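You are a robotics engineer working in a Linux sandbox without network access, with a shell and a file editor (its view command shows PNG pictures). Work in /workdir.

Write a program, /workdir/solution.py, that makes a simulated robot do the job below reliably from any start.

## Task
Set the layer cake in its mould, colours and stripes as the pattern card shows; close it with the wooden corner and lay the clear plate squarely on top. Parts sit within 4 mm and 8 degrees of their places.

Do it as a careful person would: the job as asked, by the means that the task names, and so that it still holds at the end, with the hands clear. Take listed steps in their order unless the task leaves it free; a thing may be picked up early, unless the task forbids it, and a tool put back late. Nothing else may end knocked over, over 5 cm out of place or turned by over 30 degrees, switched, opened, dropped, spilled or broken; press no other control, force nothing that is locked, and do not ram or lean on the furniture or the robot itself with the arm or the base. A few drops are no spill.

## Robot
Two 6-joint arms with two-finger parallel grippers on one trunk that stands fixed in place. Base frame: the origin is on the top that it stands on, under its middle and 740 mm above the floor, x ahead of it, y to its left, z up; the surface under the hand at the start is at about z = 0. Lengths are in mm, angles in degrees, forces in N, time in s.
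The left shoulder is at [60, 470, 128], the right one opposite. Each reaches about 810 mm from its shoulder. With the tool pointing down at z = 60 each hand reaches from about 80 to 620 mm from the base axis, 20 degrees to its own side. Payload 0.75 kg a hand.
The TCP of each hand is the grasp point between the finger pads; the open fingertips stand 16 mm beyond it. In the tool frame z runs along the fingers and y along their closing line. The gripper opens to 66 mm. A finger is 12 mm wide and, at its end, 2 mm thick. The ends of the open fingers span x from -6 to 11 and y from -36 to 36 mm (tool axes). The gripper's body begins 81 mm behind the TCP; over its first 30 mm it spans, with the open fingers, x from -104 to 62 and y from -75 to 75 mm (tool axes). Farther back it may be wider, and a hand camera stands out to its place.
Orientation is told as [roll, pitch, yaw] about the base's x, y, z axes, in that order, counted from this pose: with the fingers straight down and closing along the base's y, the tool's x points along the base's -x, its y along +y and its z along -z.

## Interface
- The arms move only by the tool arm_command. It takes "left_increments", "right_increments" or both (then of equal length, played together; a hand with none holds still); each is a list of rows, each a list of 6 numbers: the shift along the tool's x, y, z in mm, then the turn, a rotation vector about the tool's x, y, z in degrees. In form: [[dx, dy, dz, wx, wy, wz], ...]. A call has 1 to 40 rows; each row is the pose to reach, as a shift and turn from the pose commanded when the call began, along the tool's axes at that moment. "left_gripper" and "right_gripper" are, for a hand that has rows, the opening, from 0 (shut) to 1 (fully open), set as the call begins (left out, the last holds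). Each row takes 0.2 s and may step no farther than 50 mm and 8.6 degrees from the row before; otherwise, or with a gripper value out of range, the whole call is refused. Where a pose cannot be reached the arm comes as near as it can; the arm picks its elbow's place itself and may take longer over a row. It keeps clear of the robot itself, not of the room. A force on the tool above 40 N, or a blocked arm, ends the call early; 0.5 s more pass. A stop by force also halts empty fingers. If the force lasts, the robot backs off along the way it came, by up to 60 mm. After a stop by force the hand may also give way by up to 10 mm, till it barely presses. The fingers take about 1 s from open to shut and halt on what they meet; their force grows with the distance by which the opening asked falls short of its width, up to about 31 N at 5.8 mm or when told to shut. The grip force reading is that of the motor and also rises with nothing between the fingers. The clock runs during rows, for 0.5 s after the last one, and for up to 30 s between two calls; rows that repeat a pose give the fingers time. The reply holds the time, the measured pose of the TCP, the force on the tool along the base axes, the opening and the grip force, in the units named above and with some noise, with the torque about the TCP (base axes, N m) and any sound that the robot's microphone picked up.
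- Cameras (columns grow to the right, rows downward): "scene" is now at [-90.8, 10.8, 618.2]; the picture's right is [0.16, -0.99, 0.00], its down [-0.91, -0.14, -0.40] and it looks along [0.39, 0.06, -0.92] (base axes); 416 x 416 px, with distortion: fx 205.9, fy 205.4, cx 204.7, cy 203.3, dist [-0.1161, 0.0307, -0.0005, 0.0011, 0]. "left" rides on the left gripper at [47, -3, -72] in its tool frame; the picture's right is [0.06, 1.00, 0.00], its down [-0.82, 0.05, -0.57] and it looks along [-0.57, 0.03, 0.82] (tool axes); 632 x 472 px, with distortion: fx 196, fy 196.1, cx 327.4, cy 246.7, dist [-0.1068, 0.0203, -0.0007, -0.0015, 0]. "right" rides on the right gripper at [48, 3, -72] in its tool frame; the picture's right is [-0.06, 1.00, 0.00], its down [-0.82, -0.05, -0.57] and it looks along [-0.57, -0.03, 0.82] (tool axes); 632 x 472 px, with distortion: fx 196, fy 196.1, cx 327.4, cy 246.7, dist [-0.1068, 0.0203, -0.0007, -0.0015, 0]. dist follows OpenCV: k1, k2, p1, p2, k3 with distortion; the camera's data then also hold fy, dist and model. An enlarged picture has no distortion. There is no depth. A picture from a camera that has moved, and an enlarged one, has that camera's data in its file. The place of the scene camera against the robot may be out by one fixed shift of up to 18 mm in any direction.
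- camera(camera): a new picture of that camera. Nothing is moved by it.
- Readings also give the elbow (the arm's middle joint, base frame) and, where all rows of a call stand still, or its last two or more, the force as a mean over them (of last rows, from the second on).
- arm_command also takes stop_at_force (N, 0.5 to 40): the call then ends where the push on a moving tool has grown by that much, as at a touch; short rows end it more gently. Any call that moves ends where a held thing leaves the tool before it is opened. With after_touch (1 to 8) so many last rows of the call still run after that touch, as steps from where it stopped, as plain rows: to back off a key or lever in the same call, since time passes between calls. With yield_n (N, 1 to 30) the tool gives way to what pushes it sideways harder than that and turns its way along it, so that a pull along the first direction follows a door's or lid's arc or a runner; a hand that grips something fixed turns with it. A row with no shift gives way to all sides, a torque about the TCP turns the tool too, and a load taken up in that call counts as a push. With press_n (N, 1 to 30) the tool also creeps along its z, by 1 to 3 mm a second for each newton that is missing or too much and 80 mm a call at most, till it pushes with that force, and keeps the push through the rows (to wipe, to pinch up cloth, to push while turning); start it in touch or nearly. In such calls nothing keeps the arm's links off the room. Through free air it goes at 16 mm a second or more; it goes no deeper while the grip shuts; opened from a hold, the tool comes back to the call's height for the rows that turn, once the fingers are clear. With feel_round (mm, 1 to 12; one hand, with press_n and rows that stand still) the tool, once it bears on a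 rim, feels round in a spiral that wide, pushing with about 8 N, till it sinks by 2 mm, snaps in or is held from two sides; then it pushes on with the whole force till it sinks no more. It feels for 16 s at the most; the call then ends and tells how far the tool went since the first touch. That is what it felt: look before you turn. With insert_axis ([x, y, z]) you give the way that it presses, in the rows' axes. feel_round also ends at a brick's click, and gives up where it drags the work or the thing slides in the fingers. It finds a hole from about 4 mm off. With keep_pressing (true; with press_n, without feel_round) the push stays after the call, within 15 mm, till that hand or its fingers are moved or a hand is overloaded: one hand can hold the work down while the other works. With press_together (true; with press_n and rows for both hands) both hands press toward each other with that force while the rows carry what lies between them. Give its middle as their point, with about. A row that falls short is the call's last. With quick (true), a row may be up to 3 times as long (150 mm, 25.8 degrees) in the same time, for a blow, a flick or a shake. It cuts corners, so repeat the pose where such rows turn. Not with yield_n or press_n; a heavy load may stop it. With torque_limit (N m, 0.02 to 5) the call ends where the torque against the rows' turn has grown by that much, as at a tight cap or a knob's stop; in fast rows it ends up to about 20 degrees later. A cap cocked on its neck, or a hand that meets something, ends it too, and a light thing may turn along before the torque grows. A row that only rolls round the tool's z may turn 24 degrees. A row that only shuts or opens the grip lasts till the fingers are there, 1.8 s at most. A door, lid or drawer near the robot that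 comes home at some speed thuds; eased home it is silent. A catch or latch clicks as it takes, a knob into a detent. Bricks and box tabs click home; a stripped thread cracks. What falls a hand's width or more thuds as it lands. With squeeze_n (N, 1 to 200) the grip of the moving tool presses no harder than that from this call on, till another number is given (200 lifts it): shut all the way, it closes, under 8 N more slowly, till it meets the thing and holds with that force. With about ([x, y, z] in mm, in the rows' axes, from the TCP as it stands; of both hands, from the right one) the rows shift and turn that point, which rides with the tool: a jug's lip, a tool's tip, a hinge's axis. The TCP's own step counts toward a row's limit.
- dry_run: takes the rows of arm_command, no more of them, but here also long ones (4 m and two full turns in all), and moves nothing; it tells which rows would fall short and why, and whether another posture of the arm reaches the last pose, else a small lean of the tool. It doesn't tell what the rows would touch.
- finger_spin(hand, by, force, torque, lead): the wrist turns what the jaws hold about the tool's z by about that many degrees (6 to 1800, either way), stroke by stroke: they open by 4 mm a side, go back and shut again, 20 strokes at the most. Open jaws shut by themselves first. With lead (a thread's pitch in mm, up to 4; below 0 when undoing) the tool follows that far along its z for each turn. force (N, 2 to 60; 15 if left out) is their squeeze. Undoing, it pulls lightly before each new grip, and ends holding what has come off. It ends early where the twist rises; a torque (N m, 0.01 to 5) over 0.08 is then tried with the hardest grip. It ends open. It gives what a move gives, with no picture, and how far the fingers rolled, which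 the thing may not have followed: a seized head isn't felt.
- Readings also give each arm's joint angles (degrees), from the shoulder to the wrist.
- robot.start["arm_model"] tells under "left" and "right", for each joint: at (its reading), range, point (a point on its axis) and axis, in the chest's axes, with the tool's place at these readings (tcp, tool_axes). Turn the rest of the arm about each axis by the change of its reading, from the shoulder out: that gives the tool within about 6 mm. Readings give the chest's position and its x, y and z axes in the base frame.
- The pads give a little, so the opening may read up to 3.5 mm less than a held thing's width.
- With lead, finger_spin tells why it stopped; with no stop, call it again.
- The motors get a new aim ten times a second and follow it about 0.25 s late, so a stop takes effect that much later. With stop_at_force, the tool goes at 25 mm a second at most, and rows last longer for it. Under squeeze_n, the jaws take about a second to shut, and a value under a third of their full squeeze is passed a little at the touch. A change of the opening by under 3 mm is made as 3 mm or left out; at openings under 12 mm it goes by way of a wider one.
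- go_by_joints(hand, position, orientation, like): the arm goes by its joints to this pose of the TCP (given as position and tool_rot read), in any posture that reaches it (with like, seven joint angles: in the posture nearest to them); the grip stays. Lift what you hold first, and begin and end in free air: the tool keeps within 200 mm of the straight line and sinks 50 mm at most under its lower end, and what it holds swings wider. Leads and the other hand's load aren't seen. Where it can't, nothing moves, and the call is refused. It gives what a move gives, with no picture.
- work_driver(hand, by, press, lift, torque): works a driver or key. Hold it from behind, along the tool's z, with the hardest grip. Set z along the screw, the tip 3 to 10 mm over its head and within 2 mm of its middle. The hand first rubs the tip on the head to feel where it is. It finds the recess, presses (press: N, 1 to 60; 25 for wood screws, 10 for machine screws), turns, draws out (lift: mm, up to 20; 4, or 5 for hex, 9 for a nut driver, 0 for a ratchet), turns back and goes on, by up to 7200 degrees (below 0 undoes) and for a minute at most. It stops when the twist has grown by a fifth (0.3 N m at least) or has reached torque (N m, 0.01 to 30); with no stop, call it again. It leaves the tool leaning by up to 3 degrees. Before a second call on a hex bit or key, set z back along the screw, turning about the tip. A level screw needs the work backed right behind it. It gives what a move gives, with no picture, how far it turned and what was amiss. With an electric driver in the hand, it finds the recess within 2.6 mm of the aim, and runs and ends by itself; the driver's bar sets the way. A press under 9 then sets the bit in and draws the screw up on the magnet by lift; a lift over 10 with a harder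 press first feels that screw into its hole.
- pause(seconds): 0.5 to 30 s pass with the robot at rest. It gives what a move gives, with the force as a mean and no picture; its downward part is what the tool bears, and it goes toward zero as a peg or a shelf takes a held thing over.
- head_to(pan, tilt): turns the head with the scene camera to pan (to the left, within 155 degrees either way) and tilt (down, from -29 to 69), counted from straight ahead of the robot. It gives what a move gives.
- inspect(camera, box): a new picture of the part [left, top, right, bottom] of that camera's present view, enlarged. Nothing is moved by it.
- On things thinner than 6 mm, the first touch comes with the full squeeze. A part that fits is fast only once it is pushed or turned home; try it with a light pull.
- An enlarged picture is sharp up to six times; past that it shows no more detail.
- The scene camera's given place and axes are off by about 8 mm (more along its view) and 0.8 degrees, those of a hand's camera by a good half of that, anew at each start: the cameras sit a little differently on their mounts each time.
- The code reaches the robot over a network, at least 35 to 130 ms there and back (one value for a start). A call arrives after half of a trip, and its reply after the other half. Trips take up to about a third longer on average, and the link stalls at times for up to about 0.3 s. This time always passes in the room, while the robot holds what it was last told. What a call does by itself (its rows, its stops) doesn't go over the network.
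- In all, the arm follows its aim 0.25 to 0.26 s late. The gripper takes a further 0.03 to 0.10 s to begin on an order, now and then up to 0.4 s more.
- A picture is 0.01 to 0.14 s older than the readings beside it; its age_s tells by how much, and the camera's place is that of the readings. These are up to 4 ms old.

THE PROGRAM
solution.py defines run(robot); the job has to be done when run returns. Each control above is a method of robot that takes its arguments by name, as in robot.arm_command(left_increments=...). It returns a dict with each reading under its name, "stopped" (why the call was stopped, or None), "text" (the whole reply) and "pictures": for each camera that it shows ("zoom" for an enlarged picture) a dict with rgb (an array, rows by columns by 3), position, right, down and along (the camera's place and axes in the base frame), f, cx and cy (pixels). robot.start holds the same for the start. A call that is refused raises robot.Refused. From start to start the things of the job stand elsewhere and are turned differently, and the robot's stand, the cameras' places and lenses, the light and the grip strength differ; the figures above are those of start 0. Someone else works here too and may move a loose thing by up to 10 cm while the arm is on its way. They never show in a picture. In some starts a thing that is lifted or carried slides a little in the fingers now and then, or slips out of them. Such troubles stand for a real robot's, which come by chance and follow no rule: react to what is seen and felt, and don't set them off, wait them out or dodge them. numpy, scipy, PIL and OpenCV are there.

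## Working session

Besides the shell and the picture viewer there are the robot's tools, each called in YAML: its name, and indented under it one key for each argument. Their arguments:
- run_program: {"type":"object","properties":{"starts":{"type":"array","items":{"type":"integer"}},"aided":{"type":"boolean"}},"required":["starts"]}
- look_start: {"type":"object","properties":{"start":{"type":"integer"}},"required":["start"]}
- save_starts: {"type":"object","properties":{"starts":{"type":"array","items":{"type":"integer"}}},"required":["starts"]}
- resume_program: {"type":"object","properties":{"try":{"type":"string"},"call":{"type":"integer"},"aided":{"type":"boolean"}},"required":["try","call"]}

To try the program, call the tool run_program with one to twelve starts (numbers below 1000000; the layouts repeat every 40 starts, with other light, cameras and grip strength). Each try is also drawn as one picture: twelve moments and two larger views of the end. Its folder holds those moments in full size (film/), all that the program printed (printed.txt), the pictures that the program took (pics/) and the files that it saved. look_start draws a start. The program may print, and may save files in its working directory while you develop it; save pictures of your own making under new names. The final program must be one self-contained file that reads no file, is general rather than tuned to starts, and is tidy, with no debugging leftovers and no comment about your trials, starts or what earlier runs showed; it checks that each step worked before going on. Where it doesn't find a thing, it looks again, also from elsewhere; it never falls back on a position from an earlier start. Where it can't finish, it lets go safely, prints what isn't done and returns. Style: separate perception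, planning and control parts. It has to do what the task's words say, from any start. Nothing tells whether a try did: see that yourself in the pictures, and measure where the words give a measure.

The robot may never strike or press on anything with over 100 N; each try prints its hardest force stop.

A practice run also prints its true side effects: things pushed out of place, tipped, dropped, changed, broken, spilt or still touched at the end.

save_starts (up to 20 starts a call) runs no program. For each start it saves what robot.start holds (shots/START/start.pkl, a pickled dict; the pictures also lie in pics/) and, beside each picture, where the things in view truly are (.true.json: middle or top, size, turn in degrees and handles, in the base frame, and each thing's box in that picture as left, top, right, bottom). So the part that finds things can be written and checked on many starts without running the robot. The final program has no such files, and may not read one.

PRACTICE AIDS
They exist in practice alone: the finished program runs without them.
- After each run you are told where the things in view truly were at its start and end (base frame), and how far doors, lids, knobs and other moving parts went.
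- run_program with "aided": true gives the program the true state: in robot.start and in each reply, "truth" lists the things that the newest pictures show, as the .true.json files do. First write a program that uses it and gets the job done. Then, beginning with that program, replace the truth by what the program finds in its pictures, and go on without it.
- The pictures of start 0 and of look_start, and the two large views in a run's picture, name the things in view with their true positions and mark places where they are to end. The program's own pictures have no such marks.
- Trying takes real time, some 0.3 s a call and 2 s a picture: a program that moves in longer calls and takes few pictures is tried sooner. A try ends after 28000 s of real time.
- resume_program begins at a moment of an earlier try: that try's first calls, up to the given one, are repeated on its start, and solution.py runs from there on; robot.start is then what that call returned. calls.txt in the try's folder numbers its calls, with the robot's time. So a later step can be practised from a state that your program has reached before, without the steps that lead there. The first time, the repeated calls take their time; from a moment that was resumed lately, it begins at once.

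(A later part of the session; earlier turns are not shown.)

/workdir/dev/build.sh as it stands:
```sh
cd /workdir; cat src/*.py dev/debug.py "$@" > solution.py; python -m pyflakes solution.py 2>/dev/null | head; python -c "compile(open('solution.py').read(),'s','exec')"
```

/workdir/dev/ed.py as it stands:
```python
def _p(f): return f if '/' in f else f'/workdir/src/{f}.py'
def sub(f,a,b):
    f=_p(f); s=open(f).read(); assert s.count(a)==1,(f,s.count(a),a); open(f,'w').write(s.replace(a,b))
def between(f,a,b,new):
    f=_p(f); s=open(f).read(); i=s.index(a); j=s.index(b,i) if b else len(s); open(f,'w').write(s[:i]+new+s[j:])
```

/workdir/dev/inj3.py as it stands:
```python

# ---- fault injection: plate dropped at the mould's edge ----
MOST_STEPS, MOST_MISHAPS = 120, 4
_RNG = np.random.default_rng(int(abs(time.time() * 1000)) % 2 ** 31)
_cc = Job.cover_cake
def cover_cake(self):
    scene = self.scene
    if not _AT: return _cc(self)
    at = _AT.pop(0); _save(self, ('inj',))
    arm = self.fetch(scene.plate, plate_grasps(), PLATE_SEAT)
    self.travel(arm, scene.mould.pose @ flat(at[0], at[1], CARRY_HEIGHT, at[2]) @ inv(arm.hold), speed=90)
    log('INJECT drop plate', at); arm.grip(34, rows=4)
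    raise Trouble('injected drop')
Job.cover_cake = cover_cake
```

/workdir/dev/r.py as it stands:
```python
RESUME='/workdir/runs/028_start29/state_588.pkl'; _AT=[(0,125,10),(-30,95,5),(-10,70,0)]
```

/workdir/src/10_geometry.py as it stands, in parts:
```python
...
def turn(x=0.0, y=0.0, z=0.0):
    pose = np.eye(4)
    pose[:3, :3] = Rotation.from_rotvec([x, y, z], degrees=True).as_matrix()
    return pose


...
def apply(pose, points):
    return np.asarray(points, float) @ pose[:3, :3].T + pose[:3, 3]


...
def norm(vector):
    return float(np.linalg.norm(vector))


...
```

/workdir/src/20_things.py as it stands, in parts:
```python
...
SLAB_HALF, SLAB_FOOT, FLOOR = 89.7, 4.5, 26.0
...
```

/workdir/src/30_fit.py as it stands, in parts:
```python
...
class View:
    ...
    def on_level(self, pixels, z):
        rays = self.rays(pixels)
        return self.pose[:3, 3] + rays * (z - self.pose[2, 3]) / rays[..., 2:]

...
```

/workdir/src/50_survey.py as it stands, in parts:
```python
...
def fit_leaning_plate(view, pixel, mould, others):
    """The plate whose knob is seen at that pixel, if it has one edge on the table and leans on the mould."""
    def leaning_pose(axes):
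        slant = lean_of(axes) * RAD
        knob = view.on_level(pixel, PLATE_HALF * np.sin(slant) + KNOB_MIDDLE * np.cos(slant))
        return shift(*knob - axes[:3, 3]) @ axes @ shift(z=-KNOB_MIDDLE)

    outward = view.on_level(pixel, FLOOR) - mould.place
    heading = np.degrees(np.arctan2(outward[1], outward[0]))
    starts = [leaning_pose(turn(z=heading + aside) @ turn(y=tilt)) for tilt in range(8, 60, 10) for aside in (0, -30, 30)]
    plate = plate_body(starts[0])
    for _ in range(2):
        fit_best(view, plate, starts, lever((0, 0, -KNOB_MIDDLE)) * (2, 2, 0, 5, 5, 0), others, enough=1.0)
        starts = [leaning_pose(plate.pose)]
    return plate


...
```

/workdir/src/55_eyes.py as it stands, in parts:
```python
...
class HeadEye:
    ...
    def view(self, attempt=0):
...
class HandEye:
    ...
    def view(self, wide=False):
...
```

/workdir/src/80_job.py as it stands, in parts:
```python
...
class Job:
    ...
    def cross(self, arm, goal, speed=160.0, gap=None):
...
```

View /workdir/view/a.png

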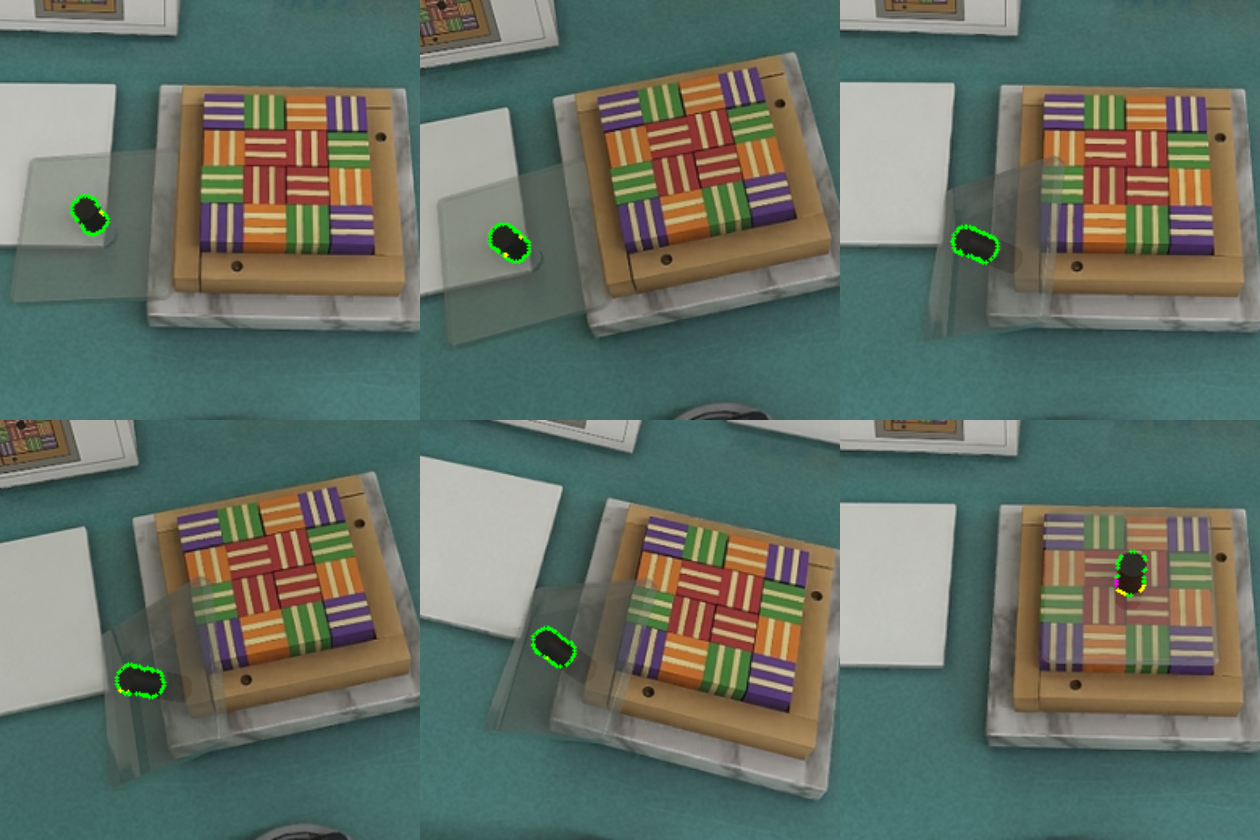

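```bash
cd /workdir; cat > /tmp/e.py <<'E'
exec(open('dev/ed.py').read())
sub('50_survey', """    outward = view.on_level(pixel, FLOOR) - mould.place
    heading = np.degrees(np.arctan2(outward[1], outward[0]))
    starts = [leaning_pose(turn(z=heading + aside) @ turn(y=tilt)) for tilt in range(8, 60, 10) for aside in (0, -30, 30)]
""", """    hinge = np.cross((0, 0, 1), view.on_level(pixel, FLOOR) - mould.place)
    starts = [leaning_pose(turn(*tilt * apply(turn(z=aside), hinge / norm(hinge))))
              for tilt in range(8, 60, 10) for aside in (0, -30, 30)]
""")
E
python /tmp/e.py; sed -i 's/MOST_MISHAPS = 120, 4/MOST_MISHAPS = 120, 8/' dev/inj3.py; sh dev/build.sh dev/r.py dev/inj3.py
```

```text
(no output)
```

resume_program:
  try: "028_start29"
  call: 588

```text
start 29: the program ran to its end; ended at 1174 s after 246 calls; force stops 0; side effects: lapis plate is still touched; picture: runs/032_start29/film.png
truly, at the start (base frame, mm): cake mould middle [210.0, -32.0, 26.0], turned -92.0 degrees; striped cake block middle [218.0, 254.0, 27.0], turned 5.0 degrees; striped cake block middle [298.0, -419.0, 27.0], turned -96.0 degrees; striped cake block middle [282.0, 127.0, 27.0], turned -93.0 degrees; striped cake block middle [220.0, 317.0, 27.0], turned 8.0 degrees; striped cake block middle [283.0, 190.0, 27.0], turned -88.0 degrees; striped cake block middle [259.0, -282.0, 27.0], turned -105.0 degrees; striped cake block middle [216.0, 128.0, 27.0], turned 3.0 degrees; striped cake block middle [324.0, -295.0, 27.0], turned -3.0 degrees; striped cake block middle [337.0, -234.0, 27.0], turned -108.0 degrees; striped cake block middle [233.0, -405.0, 27.0], turned -108.0 degrees; striped cake block middle [272.0, -220.0, 27.0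], turned -15.0 degrees; striped cake block middle [311.0, -357.0, 27.0], turned -102.0 degrees; striped cake block middle [284.0, 253.0, 27.0], turned -83.0 degrees; striped cake block middle [217.0, 191.0, 27.0], turned -83.0 degrees; striped cake block middle [286.0, 316.0, 27.0], turned -86.0 degrees
truly, at the end (base frame, mm): cake mould middle [210.0, -32.0, 26.0], turned -92.0 degrees; striped cake block middle [170.0, 11.0, 46.0], turned -1.0 degrees; striped cake block middle [197.0, 11.0, 46.0], turned -91.0 degrees; striped cake block middle [225.0, 9.0, 46.0], turned 179.0 degrees; striped cake block middle [168.0, -71.0, 46.0], turned -92.0 degrees; striped cake block middle [195.0, -72.0, 46.0], turned 178.0 degrees; striped cake block middle [224.0, -18.0, 46.0], turned -92.0 degrees; striped cake block middle [196.0, -44.0, 46.0], turned -92.0 degrees; striped cake block middle [222.0, -72.0, 46.0], turned 89.0 degrees; striped cake block middle [168.0, -43.0, 46.0], turned 179.0 degrees; striped cake block middle [196.0, -17.0, 46.0], turned -1.0 degrees; striped cake block middle [224.0, -45.0, 46.0], turned -2.0 degrees; striped cake block middle [169.0, -16.0, 46.0], turned -91.0 degrees; striped cake block middle [253.0, 9.0, 46.0], turned -92.0 degrees; striped cake block middle [251.0, -46.0, 46.0], turned 89.0 degrees; striped cake block middle [252.0, -18.0, 46.0], turned -2.0 degrees
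Looking again, as injected drop.
Looking again, as injected drop.
Looking again, as injected drop.
Looking again, as the plate can't be found.
Looking again, as the plate can't be found.
Looking again, as the plate can't be found.
Looking again, as the plate can't be found.
Looking again, as the plate can't be found.
Not done: the plate isn't on top.
```

```bash
cd /workdir; grep -E "look|rim|SURVEY|INJECT|TROUBLE|grip|SET|settle" runs/032_start29/log.txt | cut -c1-130 | sed -n 9,90p
```

```text
 802.1    rim [0.  0.5]
 808.8 INJECT drop plate (0, 125, 10)
 810.4   grip 34 -> 33.9 0.2
 810.4 TROUBLE injected drop
 811.7   grip 0 -> 0.0 25.3
 821.1    rim [12.   0.2]
 821.1 SURVEY 5 0 mould (array([219.7, -45.5,  -0. ]), np.float64(-1.3)) loose 0 min match 1 t=1.7 []
 830.8  look 6 l ok=1 m=1.00/33 tip [228.3 106.6  90.6] corr [ 3.02  0.14 -8.43  2.13 -2.37  0.  ] t=0.1
 830.8    rim [9.5  0.21]
 832.2  look 7 l ok=1 m=1.00/37 tip [227.7 101.9  49.1] corr [ 1.6   1.03 -1.01  0.03 -0.14 -0.24] t=0.0
 832.2    rim [1.5  0.18]
 833.3  look 8 l ok=1 m=1.00/41 tip [227.6  97.5  23. ] corr [ 1.38  0.69 -1.16 -0.17  0.5  -0.41] t=0.1
 833.3    rim [1.   0.22]
 836.5    settle 3 [0.53 0.13 0.05] [-0.3  -0.09 -0.34]
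 838.0   grip 0 -> 17.1 33.3
 839.2    rim [-0.5   0.24]
 842.6 INJECT drop plate (-30, 95, 5)
 844.1   grip 34 -> 33.9 0.0
 844.1 TROUBLE injected drop
 845.5   grip 0 -> 0.0 25.5
 855.1 SURVEY 10 0 mould (array([219.8, -45.7,  -0. ]), np.float64(-1.1)) loose 0 min match 1 t=1.5 []
 865.0  look 11 l ok=1 m=0.89/35 tip [184.4 108.2  91.9] corr [ 3.21  0.28 -9.04  1.98 -1.64  0.21] t=0.1
 865.0    rim [-1.5   0.44]
 866.4  look 12 l ok=1 m=0.98/41 tip [182.4  94.3  58.9] corr [ 0.71 -0.15 -0.79  2.16 -0.57  0.14] t=0.1
 866.4    rim [0.   0.42]
 867.8  look 13 l ok=1 m=0.93/43 tip [181.6  86.   31.2] corr [ 0.99  1.43 -1.94  0.31  0.59 -0.57] t=0.1
 867.8    rim [-0.5   0.42]
 869.9    settle 2 [-0.29  0.01 -0.48] [ 0.01  0.25 -0.14]
 871.5   grip 0 -> 17.1 33.2
 872.7    rim [-1.    0.32]
 876.8 INJECT drop plate (-10, 70, 0)
 878.4   grip 34 -> 33.9 0.1
 878.4 TROUBLE injected drop
 879.8   grip 0 -> 0.0 28.5
 889.0 SURVEY 15 0 mould (array([219.7, -45.6,  -0. ]), np.float64(-1.2)) loose 0 min match 1 t=1.0 []
 891.4 SURVEY 16 1 mould (array([218.4, -47.3,  -0. ]), np.float64(-1.2)) loose 0 min match 1 t=0.9 []
 894.0 SURVEY 17 2 mould (array([220.6, -43.4,  -0. ]), np.float64(-1.2)) loose 0 min match 1 t=1.1 []
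 901.7  look 18 r ok=1 m=0.97/847 tip [251.7 -40.6 160.9] corr [ 1.13  2.61  0.49 -0.31 -0.09 -0.06] t=0.6
 941.5 TROUBLE the plate can't be found
 945.9 SURVEY 23 0 mould (array([219.8, -45.5,  -0. ]), np.float64(-1.2)) loose 0 min match 1 t=0.7 []
 948.1 SURVEY 24 1 mould (array([218.4, -47.4,   0. ]), np.float64(-1.2)) loose 0 min match 1 t=0.7 []
 950.4 SURVEY 25 2 mould (array([220.6, -43.4,   0. ]), np.float64(-1.2)) loose 0 min match 1 t=0.7 []
 957.7  look 26 r ok=1 m=0.96/847 tip [252.7 -39.7 161. ] corr [ 1.06  2.18  0.63 -0.3  -0.08 -0.05] t=0.3
 997.6 TROUBLE the plate can't be found
1002.2 SURVEY 31 0 mould (array([219.8, -45.6,  -0. ]), np.float64(-1.2)) loose 0 min match 1 t=0.9 []
1004.5 SURVEY 32 1 mould (array([218.4, -47.4,   0. ]), np.float64(-1.2)) loose 0 min match 1 t=0.7 []
1006.9 SURVEY 33 2 mould (array([220.6, -43.5,   0. ]), np.float64(-1.2)) loose 0 min match 1 t=0.8 []
1014.2  look 34 r ok=1 m=0.96/848 tip [251.5 -41.1 160.7] corr [ 1.04  2.02  0.57 -0.27 -0.1  -0.03] t=0.5
1054.7 TROUBLE the plate can't be found
1059.1 SURVEY 39 0 mould (array([219.8, -45.6,  -0. ]), np.float64(-1.2)) loose 0 min match 1 t=0.9 []
1061.5 SURVEY 40 1 mould (array([218.3, -47.3,  -0. ]), np.float64(-1.2)) loose 0 min match 1 t=1.0 []
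1064.2 SURVEY 41 2 mould (array([220.6, -43.5,  -0. ]), np.float64(-1.2)) loose 0 min match 1 t=0.8 []
1071.5  look 42 r ok=1 m=0.96/845 tip [251.3 -41.1 160.6] corr [ 1.03  1.91  0.51 -0.26 -0.08 -0.03] t=0.5
1112.5 TROUBLE the plate can't be found
1116.9 SURVEY 47 0 mould (array([219.8, -45.6,  -0. ]), np.float64(-1.2)) loose 0 min match 1 t=0.7 []
1119.1 SURVEY 48 1 mould (array([218.3, -47.3,  -0. ]), np.float64(-1.2)) loose 0 min match 1 t=0.9 []
1121.7 SURVEY 49 2 mould (array([220.6, -43.4,   0. ]), np.float64(-1.2)) loose 0 min match 1 t=0.9 []
1129.2  look 50 r ok=1 m=0.97/847 tip [251.  -42.3 160.4] corr [ 0.81  2.11  0.63 -0.27 -0.12 -0.03] t=0.3
1170.7 TROUBLE the plate can't be found
```

```bash
cd /workdir; ls; ls src dev; wc -l src/*.py; cat dev/build.sh; cat dev/r.py; ls runs | tail -20
```

```text
dev
pics
runs
shots
solution.py
src
start0
view
dev:
a2.py
a3.py
a4.py
a5.py
a6.py
a7.py
base0.py
build.sh
debug.py
e1.py
e2.py
e3.py
e4.py
e5.py
ed.py
endview.py
ev.sh
fr.pkl
inj.py
inj2.py
inj3.py
kin.py
lib.py
m1.pkl
m1.py
m2.py
m3.py
meas.py
mont.py
pano10.pkl
pano11.pkl
pano6.pkl
pano7.pkl
pano8.pkl
pano9.pkl
pv.sh
r.py
rel.npy
rel.py
stats.py
sum.sh
t10.py
t11.py
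t12.py
t13.py
t14.py
t15.py
t16.py
t17.py
t18.py
t19.py
t2.py
t20.py
t21.py
t3.py
t4.py
t5.py
t6.py
t7.py
t8.py
t9.py
t_fing.py
t_masks.py
t_plan.py
t_survey.py
x.py
x1.py
x2.py

src:
10_geometry.py
20_things.py
30_fit.py
40_models.py
50_survey.py
55_eyes.py
60_plan.py
70_arm.py
80_job.py
   140 src/10_geometry.py
    26 src/20_things.py
   373 src/30_fit.py
    85 src/40_models.py
   377 src/50_survey.py
   290 src/55_eyes.py
   346 src/60_plan.py
   220 src/70_arm.py
   416 src/80_job.py
  2273 total
cd /workdir; cat src/*.py dev/debug.py "$@" > solution.py; python -m pyflakes solution.py 2>/dev/null | head; python -c "compile(open('solution.py').read(),'s','exec')"
RESUME='/workdir/runs/028_start29/state_588.pkl'; _AT=[(0,125,10),(-30,95,5),(-10,70,0)]
027_start25
027_start26
027_start28
027_start29
028_start28
028_start29
028_start30
028_start31
028_start32
028_start33
028_start34
028_start35
028_start36
028_start37
028_start38
028_start39
029_start29
030_start29
031_start29
032_start29
```

View /workdir/runs/032_start29/film.png

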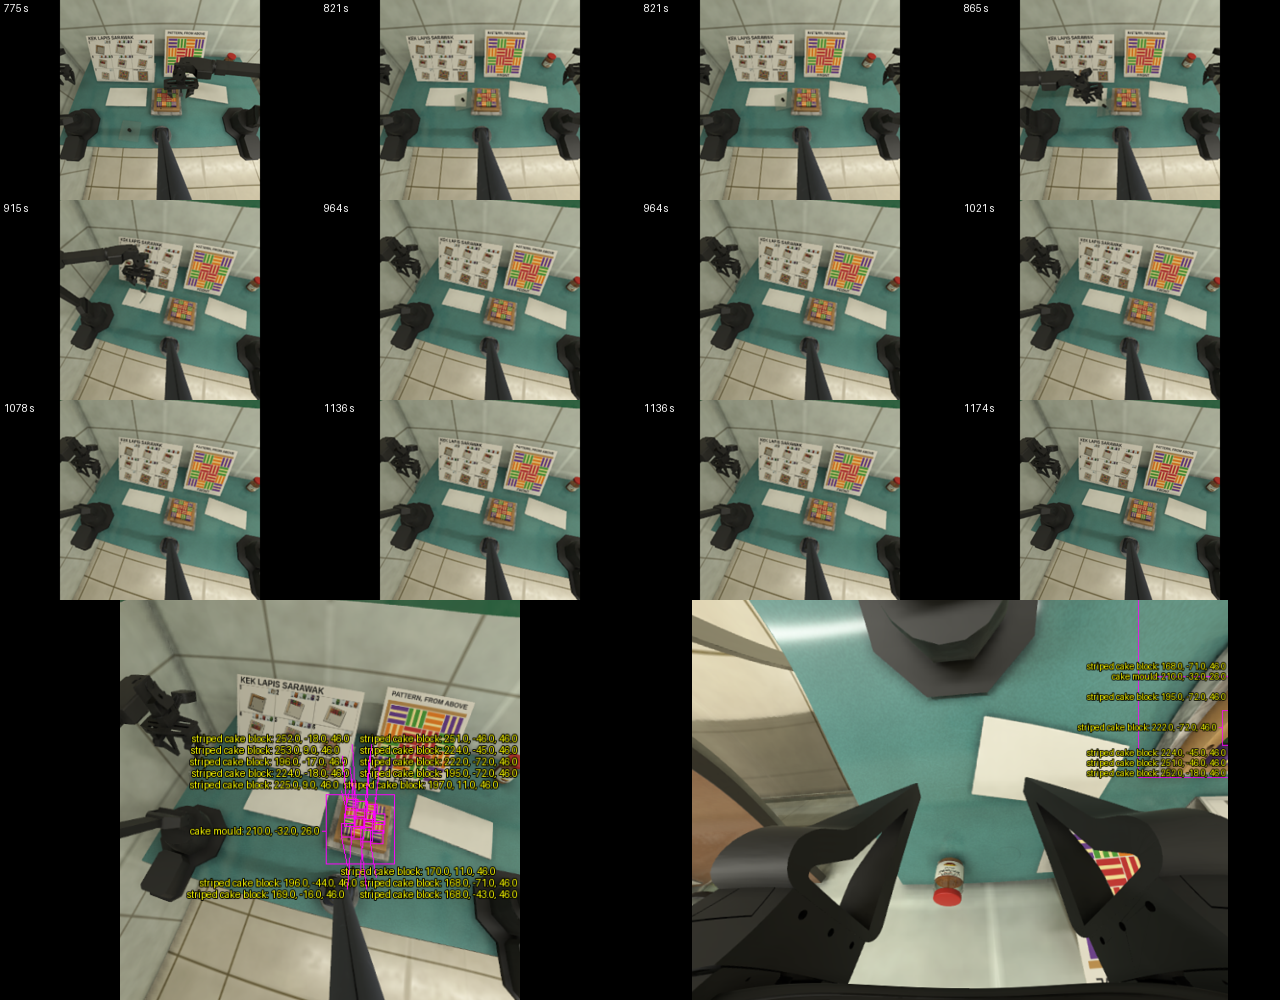

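```bash
cd /workdir; tail -40 runs/032_start29/log.txt | cut -c1-220; ls runs/032_start29/film runs/032_start29/pics | head -60; cat dev/inj3.py
```

```text
 867.8    rim [-0.5   0.42]
 869.9    settle 2 [-0.29  0.01 -0.48] [ 0.01  0.25 -0.14]
 871.5   grip 0 -> 17.1 33.2
 872.7    rim [-1.    0.32]
 872.7    hold ok=1 m=0.93/43 change [ 0.  0.  0. -0.  0.  1.] gap 17.1 33.0
 876.8 INJECT drop plate (-10, 70, 0)
 878.4   grip 34 -> 33.9 0.1
 878.4 TROUBLE injected drop
 879.8   grip 0 -> 0.0 28.5
 889.0 SURVEY 15 0 mould (array([219.7, -45.6,  -0. ]), np.float64(-1.2)) loose 0 min match 1 t=1.0 []
 891.4 SURVEY 16 1 mould (array([218.4, -47.3,  -0. ]), np.float64(-1.2)) loose 0 min match 1 t=0.9 []
 894.0 SURVEY 17 2 mould (array([220.6, -43.4,  -0. ]), np.float64(-1.2)) loose 0 min match 1 t=1.1 []
 901.7  look 18 r ok=1 m=0.97/847 tip [251.7 -40.6 160.9] corr [ 1.13  2.61  0.49 -0.31 -0.09 -0.06] t=0.6
 941.5 TROUBLE the plate can't be found
 945.9 SURVEY 23 0 mould (array([219.8, -45.5,  -0. ]), np.float64(-1.2)) loose 0 min match 1 t=0.7 []
 948.1 SURVEY 24 1 mould (array([218.4, -47.4,   0. ]), np.float64(-1.2)) loose 0 min match 1 t=0.7 []
 950.4 SURVEY 25 2 mould (array([220.6, -43.4,   0. ]), np.float64(-1.2)) loose 0 min match 1 t=0.7 []
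 957.7  look 26 r ok=1 m=0.96/847 tip [252.7 -39.7 161. ] corr [ 1.06  2.18  0.63 -0.3  -0.08 -0.05] t=0.3
 997.6 TROUBLE the plate can't be found
1002.2 SURVEY 31 0 mould (array([219.8, -45.6,  -0. ]), np.float64(-1.2)) loose 0 min match 1 t=0.9 []
1004.5 SURVEY 32 1 mould (array([218.4, -47.4,   0. ]), np.float64(-1.2)) loose 0 min match 1 t=0.7 []
1006.9 SURVEY 33 2 mould (array([220.6, -43.5,   0. ]), np.float64(-1.2)) loose 0 min match 1 t=0.8 []
1014.2  look 34 r ok=1 m=0.96/848 tip [251.5 -41.1 160.7] corr [ 1.04  2.02  0.57 -0.27 -0.1  -0.03] t=0.5
1054.7 TROUBLE the plate can't be found
1059.1 SURVEY 39 0 mould (array([219.8, -45.6,  -0. ]), np.float64(-1.2)) loose 0 min match 1 t=0.9 []
1061.5 SURVEY 40 1 mould (array([218.3, -47.3,  -0. ]), np.float64(-1.2)) loose 0 min match 1 t=1.0 []
1064.2 SURVEY 41 2 mould (array([220.6, -43.5,  -0. ]), np.float64(-1.2)) loose 0 min match 1 t=0.8 []
1071.5  look 42 r ok=1 m=0.96/845 tip [251.3 -41.1 160.6] corr [ 1.03  1.91  0.51 -0.26 -0.08 -0.03] t=0.5
1112.5 TROUBLE the plate can't be found
1116.9 SURVEY 47 0 mould (array([219.8, -45.6,  -0. ]), np.float64(-1.2)) loose 0 min match 1 t=0.7 []
1119.1 SURVEY 48 1 mould (array([218.3, -47.3,  -0. ]), np.float64(-1.2)) loose 0 min match 1 t=0.9 []
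1121.7 SURVEY 49 2 mould (array([220.6, -43.4,   0. ]), np.float64(-1.2)) loose 0 min match 1 t=0.9 []
1129.2  look 50 r ok=1 m=0.97/847 tip [251.  -42.3 160.4] corr [ 0.81  2.11  0.63 -0.27 -0.12 -0.03] t=0.3
1170.7 TROUBLE the plate can't be found
1173.9    cake (  1.2,  1.0, -0.0) (  0.7,  1.5,  0.0) (  0.8,  0.2,  0.1) (  0.4, -1.5, -0.4)
1173.9    cake (  0.1,  0.2,  0.3) (  0.4,  0.5, -0.3) (  0.9,  1.1, -0.1) ( -0.7, -0.4,  0.1)
1173.9    cake (  0.2,  1.1,  0.0) ( -0.4,  1.6, -0.3) ( -0.1,  0.9, -0.5) ( -0.2,  1.0, -0.2)
1173.9    cake (  0.2,  0.6, -0.2) (  0.3,  1.1, -0.1) (  0.5,  1.6, -0.3) (  0.2,  1.1, -0.2)
1173.9 left fingers [ 4.36 -0.05 12.82] learnt [-0.07  0.15 -0.14  0.04  0.21 -0.11 -0.01  0.02 -0.09  0.01  0.12 -0.08]
1173.9 right fingers [-0.22  0.66 20.31] learnt [-0.03 -0.06 -0.   -0.01  0.03  0.05  0.    0.04  0.03  0.01  0.04  0.07]
runs/032_start29/film:
00_775s.png
01_821s.png
02_821s.png
03_865s.png
04_915s.png
05_964s.png
06_964s.png
07_1021s.png
08_1078s.png
09_1136s.png
10_1136s.png
11_1174s.png

runs/032_start29/pics:
641_zoom.json
641_zoom.png
645_zoom.json
645_zoom.png
647_zoom.json
647_zoom.png
649_zoom.json
649_zoom.png
655_zoom.json
655_zoom.png
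663_zoom.json
663_zoom.png
664_zoom.json
664_zoom.png
665_zoom.json
665_zoom.png
666_zoom.json
666_zoom.png
667_zoom.json
667_zoom.png
668_zoom.json
668_zoom.png
670_zoom.json
670_zoom.png
672_zoom.json
672_zoom.png
674_zoom.json
674_zoom.png
680_zoom.json
680_zoom.png
687_zoom.json
687_zoom.png
688_zoom.json
688_zoom.png
689_zoom.json
689_zoom.png
690_zoom.json
690_zoom.png
691_zoom.json
691_zoom.png
692_zoom.json
692_zoom.png
695_zoom.json
695_zoom.png
697_zoom.json

# ---- fault injection: plate dropped at the mould's edge ----
MOST_STEPS, MOST_MISHAPS = 120, 8
_RNG = np.random.default_rng(int(abs(time.time() * 1000)) % 2 ** 31)
_cc = Job.cover_cake
def cover_cake(self):
    scene = self.scene
    if not _AT: return _cc(self)
    at = _AT.pop(0); _save(self, ('inj',))
    arm = self.fetch(scene.plate, plate_grasps(), PLATE_SEAT)
    self.travel(arm, scene.mould.pose @ flat(at[0], at[1], CARRY_HEIGHT, at[2]) @ inv(arm.hold), speed=90)
    log('INJECT drop plate', at); arm.grip(34, rows=4)
    raise Trouble('injected drop')
Job.cover_cake = cover_cake
```

```bash
cd /workdir; cat src/80_job.py
```

```text
# ----------------------------------------------------------------------------------------------
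# Control, part 2: the steps of the job
# ----------------------------------------------------------------------------------------------

class Job:
    def __init__(self, robot):
        self.arms = [Arm(robot, side) for side in ("left", "right")]
        self.eyes = {arm: HandEye(robot, arm) for arm in self.arms}
        self.head = HeadEye(robot)
        self.scene = Scene()
        self.tries = Counter()
        self.is_prepared = False

    # Getting about

    def travel(self, arm, goal, speed=160.0, gap=None):
        """Takes a hand straight up, till it and its load are above all things, and over to the goal."""
        for other in self.arms:
            if other is not arm:
                self.park(other)
        self.cross(arm, goal, speed, gap)

    def cross(self, arm, goal, speed=160.0, gap=None):
        lowest = arm.held_level() if arm.held else arm.tip[2, 3] - 15
        clear = self.scene.clear_height()
        start = above(arm.tip, max(0.0, clear - lowest))
        if lowest < clear - 8:
            arm.move(start, speed=70)
        extra = clear - CARRY_HEIGHT
        over = route(arm, start, raised(goal, extra))
        arm.move(*over, *([goal] if extra else []), speed=speed, gap=gap)

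    def park(self, arm):
        """Takes a hand to its side, out of the other hand's way and of the scene camera's view."""
        goal = shift(230, 470 if arm.side == "left" else -470, 190) @ DOWN
        if norm(arm.tip[:3, 3] - goal[:3, 3]) > 40:
            self.cross(arm, goal)

    def look_from_above(self, place):
        """Has the arm that does it most easily hover over a place with open fingers; returns that arm."""
        choices = [(arm, shift(*place) @ turn(z=yaw) @ turn(y=pitch) @ DOWN, (pitch / 10) ** 2 + abs(yaw) / 45)
                   for arm in self.arms if not arm.held for yaw in (0, -60, 60) for pitch in (0, -20)]
        arm, tip, cost = min(((arm, tip, cost + strain(arm, self.scene, tip, 0)) for arm, tip, cost in choices),
                             key=lambda choice: choice[2])
        if cost == np.inf:
            raise Trouble(f"no hand can look at {np.round(place)}")
        self.travel(arm, tip, gap=OPENING)
        return arm

    # Looking

    def prepare(self):
        for arm in self.arms:
            self.park(arm)
            for gap in (60, 45, 30):
                arm.grip(gap)
                if self.eyes[arm].find_fingers():
                    break
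            else:
                raise Trouble(f"the {arm.side} fingers can't be made out")
        self.is_prepared = True

    def survey(self):
        """Clears the view and finds all things anew, from other angles and with a hand's camera if need be."""
        scene = self.scene
        for arm in self.arms:
            self.secure(arm)
            self.park(arm)
            arm.drift.forget_latest()
            if arm.held:
                self.eyes[arm].check_hold(self.eyes[arm].view(wide=not arm.held.colour), [])
        for attempt in range(len(self.head.AIMS)):
            try:
                self.head.survey(scene, attempt)
            except Trouble:
                if attempt == len(self.head.AIMS) - 1:
                    raise
                continue
            if scene.unknown() or not scene.missing():
                return
        for y in (scene.mould.place[1], 200, -200, 380, -380):
            self.eyes[self.look_from_above((scene.mould.place[0] + 30, y, 160))].search(scene)
            if scene.unknown() or not scene.missing():
                return
        raise Trouble(f"the {' and the '.join(scene.missing())} can't be found")

    def look_at_block(self, arm, block, wide=False):
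        eye = self.eyes[arm]
        if not eye.locate_block(eye.view(wide), self.scene, block):
            block.is_known = False
            raise Trouble(f"the {block.name} isn't where it was")

    def look_at_part(self, arm, part):
        eye = self.eyes[arm]
        if not eye.locate_part(eye.view(wide=True), self.scene, part):
            raise Trouble(f"the {part.name} isn't where it was")

    def look_at_mould(self, arm, wide=False, anew=False, others=()):
        eye = self.eyes[arm]
        view = eye.view(wide)
        if not eye.locate_mould(view, self.scene, others):
            raise Trouble("the mould isn't where it was")
        if arm.held and not eye.check_hold(view, self.scene.set_in_mould(), anew):
            raise Trouble(f"the {arm.held.name} doesn't lie in the fingers as it did")
        return view

    def look_at_result(self, arm, thing, guesses):
        """Measures how a thing lies in the mould that should lie there as one of the guesses has it."""
        thing.pose = self.scene.mould.pose @ guesses[0]
        view = self.look_at_mould(arm, wide=not thing.colour, others=[thing])
        if not self.eyes[arm].find_in_mould(view, self.scene, thing, [self.scene.mould.pose @ pose for pose in guesses]):
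            raise Trouble(f"the {thing.name} isn't where it was set")
        return self.scene.in_mould(thing)

    # Taking and letting go

    def take(self, arm, thing, grasp):
        arm.held, arm.hold, arm.source = thing, inv(arm.tip) @ thing.pose, thing.pose
        self.scene.held.add(thing)
        width = thing.width(grasp[:3, 1])
        arm.grip(0, squeeze=CAKE_SQUEEZE if thing.colour else WOOD_SQUEEZE, rows=3)
        if not width - 7 < arm.gap < width + 2:
            raise Trouble(f"the fingers didn't shut on the {thing.name}")

    def let_go(self, arm, gap, rise=18.0):
        """Opens the fingers to the gap, and fully once they have risen clear."""
        self.scene.held.discard(arm.held)
        arm.held = None
        arm.grip(gap, rows=2)
        arm.move(raised(arm.tip, rise), speed=25)
        arm.move(raised(arm.tip, 30), gap=OPENING)

    def secure(self, arm):
        """After a mishap: lets go of a thing that has hardly been lifted, or else feels whether it is still held."""
        if arm.held:
            arm.held.pose = arm.tip @ arm.hold
            if norm(arm.held.place - arm.source[:3, 3]) < 8:
                return self.let_go(arm, arm.gap + 10)
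            arm.grip(0, rows=2)
            if arm.gap < 8:
                self.scene.held.discard(arm.held)
                arm.held = None

    def put_down(self, arm):
        """Sets what is held on a bare place, a block on a tray and a part on the table, or else where it was."""
        thing, scene, eye = arm.held, self.scene, self.eyes[arm]
        tip = plan_put_down(arm, scene, thing, arm.hold)[0] if thing.colour else plan_put_back(arm, scene)
        if tip is None:
            tip = arm.source @ inv(arm.hold)
        goal = tip @ arm.hold
        self.travel(arm, raised(tip, CARRY_HEIGHT - TRAY_TOP), speed=110)
        for height in (25, 8):
            view = eye.view(wide=True)
            eye.locate_near(view, scene, tip[:3, 3])
            eye.check_hold(view, [])
            arm.move(raised(goal, height) @ inv(arm.hold), speed=60)
        arm.settle(raised(goal, 1.5) @ inv(arm.hold), within=2.0)
        self.let_go(arm, arm.gap + 16, rise=25)

    # The blocks

    def pick_block(self, transfer):
        arm, block, grasp = transfer.arm, transfer.block, transfer.grasp
        planned = block.pose
        self.travel(arm, above(block.pose @ grasp, max(35, CARRY_HEIGHT - block.level)), gap=transfer.gap)
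        for height, speed in ((GRIP_DEPTH + 14, 110), (4, 50), (None, None)):
            self.look_at_block(arm, block, wide=speed == 110)
            change = step_between(planned, block.pose)
            if norm(change[:3]) > 6 or norm(change[3:]) > 15:
                raise Trouble(f"the {block.name} lies otherwise than planned for")
            if height:
                arm.move(above(block.pose @ grasp, height), speed=speed)
        arm.settle(block.pose @ grasp, within=0.8)
        self.scene.loose.remove(block)
        self.take(arm, block, grasp)

    def set_block(self, transfer, cell):
        arm, block, setting, scene = transfer.arm, transfer.block, transfer.setting, self.scene
        turned = setting.heading - 90 * round(yaw_of(transfer.grasp @ DOWN) / 90)

        def tip_for(height, aside=0.0):
            foot = shift(*resting_place(scene, cell) - aside, FLOOR + height) @ leaning(setting) @ turn(z=turned)
            return scene.mould.pose @ foot @ inv(arm.hold)

        self.travel(arm, tip_for(CARRY_HEIGHT - FLOOR, 4), speed=110)
        self.look_at_mould(arm, wide=True, anew=True)
        arm.move(tip_for(BLOCK_HEIGHT + 8, 4), speed=50)
        self.look_at_mould(arm, anew=True)
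        arm.move(tip_for(BLOCK_HEIGHT + 4, 4), tip_for(6, 3.5), speed=50)
        self.look_at_mould(arm)
        arm.move(tip_for(3, 1.5), speed=40)
        for _ in range(3):
            self.look_at_mould(arm)
            if arm.is_at(tip_for(0.6), 0.6, 1.0, 1.2, arm.hold[:3, 3]):
                break
            arm.settle(tip_for(0.6), 0.35, 0.8, 0.9, arm.hold[:3, 3])
        self.let_go(arm, BLOCK + 4.5)
        aimed = flat(*resting_place(scene, cell), FLOOR, turned)
        self.enter(arm, block, cell, [shift(*aside) @ aimed for aside in ((0, 0), (-3, 0), (0, -3), (-6, 0), (0, -6))])

    def enter(self, arm, block, cell, guesses):
        """Counts a block as part of the cake if it is seen to stand in its cell."""
        self.scene.cake.pop(cell, None)
        measured = self.look_at_result(arm, block, guesses)
        if not fits_cell(self.scene, block, cell):
            raise Trouble(f"the {block.name} doesn't stand as it should")
        block.pose = self.scene.mould.pose @ flat(*measured[:2, 3], FLOOR, yaw_of(measured))
        self.scene.cake[cell] = block

    def push_home(self, cell):
        """Pushes a block that stands out from its neighbours up to them, with the tips of the shut fingers."""
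        scene, block = self.scene, self.scene.cake[cell]
        for _ in range(3):
            pose = scene.in_mould(block)
            out = resting_place(scene, cell) - pose[:2, 3]
            if out.max() < 1.8 and abs(wrap(yaw_of(pose), 90)) < 4:
                return
            axis = int(out.argmax())
            arm, before, after = plan_push(self.arms, scene, cell, axis)
            if not arm:
                return
            self.travel(arm, raised(before, 55), gap=OPENING)
            self.look_at_mould(arm, wide=True)
            arm.move(raised(before, 25), speed=60)
            self.look_at_mould(arm)
            arm.grip(0, rows=3)
            arm.settle(before, within=1.0)
            arm.settle(after, within=0.4)
            arm.move(before, raised(before, 25), speed=40)
            arm.move(raised(before, 55), gap=OPENING)
            home = flat(*pose[:2, 3] + out * np.eye(2)[axis], FLOOR, 90 * round(yaw_of(pose) / 90))
            self.enter(arm, block, cell, [home, nudged(pose, step_between(pose, home) / 2), pose])

    def lay_block(self, cell):
        transfer = plan_transfer(self.arms, self.scene, cell, self.tries)
        if not transfer.arm:
            return self.relay(transfer.block)
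        self.tries.update(transfer.ways)
        self.pick_block(transfer)
        self.set_block(transfer, cell)
        self.push_home(cell)

    def relay(self, block):
        """Brings a block to a bare place on a tray, and stands it up if that can be done in one go."""
        transfer = plan_relay(self.arms, self.scene, block)
        self.pick_block(transfer)
        self.put_down(transfer.arm)
        self.survey()

    def examine(self, block):
        """Finds how a block lies by looking at it from three sides; forgets it if it can't be made out."""
        scene, views = self.scene, []
        arm = self.look_from_above((*block.middle[:2], max(scene.clear_height() + 25, block.middle[2] + 70)))
        over = arm.tip
        for aside in ((0, 60), (55, 0), (0, -60)):
            tip = shift(*(over[:3, :2] @ aside)[:2]) @ over
            arm.move(tip if strain(arm, scene, tip, 0) < np.inf else over)
            views.append(self.eyes[arm].view(wide=True))
            self.eyes[arm].locate_near(views[-1], scene, block.place)
        block.is_known = make_out_block(views, block, scene.around(block))
        if not block.is_known:
            scene.loose.remove(block)
            return
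        cell = next((cell for cell in CELLS if cell not in scene.cake and fits_cell(scene, block, cell)), None)
        if cell:
            scene.loose.remove(block)
            self.enter(arm, block, cell, [scene.in_mould(block)])
            self.push_home(cell)

    # The wooden corner and the plate

    def fetch(self, part, grasps, goal):
        """Has an arm take the wooden corner or the plate and lift it, unless one holds it; returns that arm."""
        for arm in self.arms:
            if arm.held is part:
                return arm
        arm, grasp, gap = plan_part(self.arms, self.scene, part, grasps, LEG_WIDTH, goal)
        self.travel(arm, above(part.pose @ grasp, max(45, 90 - part.level)), gap=gap)
        for height in (30, 4):
            self.look_at_part(arm, part)
            arm.move(above(part.pose @ grasp, height), speed=70)
        self.look_at_part(arm, part)
        arm.settle(part.pose @ grasp, within=0.7)
        self.take(arm, part, grasp)
        arm.move(raised(arm.tip, 25), speed=50)
        if not self.eyes[arm].check_hold(self.eyes[arm].view(wide=True), self.scene.set_in_mould(), anew=True):
            raise Trouble(f"the {part.name} hasn't come up with the fingers")
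        return arm

    def close_mould(self):
        """Brings the corner in against the cake, sets its holes on the pins and lets it slide down them."""
        scene, corner = self.scene, self.scene.corner
        if corner not in scene.held and is_on_pins(scene):
            return self.press_corner()
        arm = self.fetch(corner, corner_grasps(), corner_over_pins(PIN_TOP - FLOOR))

        def tip_for(height, aside=0.0):
            return scene.mould.pose @ corner_over_pins(height, aside) @ inv(arm.hold)

        self.travel(arm, tip_for(CARRY_HEIGHT - FLOOR, 20), speed=90)
        for height, aside in ((34, 10), (PIN_TOP - FLOOR + 3, 3)):
            self.look_at_mould(arm, wide=True, anew=True)
            arm.move(tip_for(height, aside), speed=40)
        for _ in range(4):
            self.look_at_mould(arm, wide=True)
            goal, holes = tip_for(PIN_TOP - FLOOR + 2.5), apply(arm.hold, HOLES.mean(0))
            if arm.is_at(goal, 0.45, 1.5, 1.5, holes):
                break
            arm.settle(goal, 0.3, 1.2, 1.2, holes)
        tips = apply(tip_for(0), finger_points(arm.gap))[:, 2].min()
        arm.move(raised(tip_for(0), max(FLOOR + BLOCK_HEIGHT + 1.2 - tips, PIN_TOP - FLOOR - 6)), speed=10)
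        self.let_go(arm, LEG_WIDTH + 8, rise=25)
        self.check_corner(arm)

    def check_corner(self, arm):
        scene = self.scene
        guesses = [raised(CORNER_SEAT, height) for height in (0, 7, 14, 21)]
        guesses += [corner_over_pins(height, tip=tip) for tip in (-16, -8, 6) for height in (21, 14, 7)]
        scene.closed = is_seated(self.look_at_result(arm, scene.corner, guesses), CORNER_SEAT, 3, 3.5)

    def press_corner(self):
        """Presses the corner down its pins where it is highest."""
        scene, corner = self.scene, self.scene.corner
        tops = apply(corner.pose, [(*point, LEG_HEIGHT) for point in ((75, -13), (-13, 75), (-12, -12))])
        top = tops[tops[:, 2].argmax()]
        arm = self.look_from_above(top + (0, 0, 50))
        self.check_corner(arm)
        if scene.closed:
            return
        tip = arm.tip
        tip[:3, 3] = top
        arm.move(raised(tip, 20), gap=0)
        arm.settle(raised(tip, 4), within=0.7)
        arm.press(raised(tip, FLOOR + LEG_HEIGHT - 4 - top[2]), 12.0)
        arm.move(raised(tip, 25), speed=40)
        arm.move(raised(tip, 50), gap=OPENING)
        self.check_corner(arm)

    def cover_cake(self):
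        scene, plate = self.scene, self.scene.plate
        arm = self.fetch(plate, plate_grasps(), PLATE_SEAT)

        def tip_for(height):
            return scene.mould.pose @ raised(PLATE_SEAT, height) @ inv(arm.hold)

        self.travel(arm, tip_for(CARRY_HEIGHT - PLATE_SEAT[2, 3]), speed=90)
        for height, within in ((9, 2.0), (4, 0.5), (0.7, 1.0)):
            self.look_at_mould(arm, wide=True)
            arm.settle(tip_for(height), within, point=arm.hold[:3, 3])
        self.let_go(arm, 2 * KNOB_RADIUS + 14, rise=15)
        guesses = [shift(*aside) @ PLATE_SEAT for aside in [(0, 0), *circle(5, 6)]]
        scene.covered = is_seated(self.look_at_result(arm, plate, guesses), PLATE_SEAT, 2.5, 4)

    # The whole

    def advance(self):
        """Takes the step that is due."""
        scene = self.scene
        cell = next((cell for cell in CELLS if cell not in scene.cake), None)
        strays = [block for block in scene.loose if scene.is_stray(block)]
        laden = [arm for arm in self.arms if arm.held and (cell or arm.held.colour)]
        if laden:
            self.put_down(laden[0])
            self.survey()
        elif scene.unknown():
            self.examine(scene.unknown()[0])
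        elif strays:
            self.relay(max(strays, key=lambda block: block.middle[2]))
        elif scene.missing():
            raise Trouble(f"the {' and the '.join(scene.missing())} can't be made out")
        elif cell:
            self.lay_block(cell)
        elif not scene.closed:
            self.close_mould()
        else:
            self.cover_cake()

    def work(self):
        """Goes on step by step till all is done, and looks at everything anew after each mishap."""
        mishaps, is_surveyed = 0, False
        for _ in range(MOST_STEPS):
            try:
                if not self.is_prepared:
                    self.prepare()
                if not is_surveyed or not self.scene.undone():
                    self.survey()
                    if not self.scene.undone():
                        return
                is_surveyed = True
                self.advance()
            except Trouble as trouble:
                print(f"Looking again, as {trouble}.")
                mishaps, is_surveyed = mishaps + 1, False
                if mishaps == MOST_MISHAPS:
                    return

    def withdraw(self):
        """Leaves the hands empty and clear."""
        for arm in self.arms:
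            try:
                self.secure(arm)
                if arm.held:
                    self.put_down(arm)
                self.park(arm)
            except Trouble as trouble:
                print(f"The {arm.side} hand stays where it is, as {trouble}.")


def run(robot):
    job = Job(robot)
    job.work()
    job.withdraw()
    undone = job.scene.undone()
    print(f"Not done: {'; '.join(undone)}." if undone else "The cake is set, closed and covered.")
```

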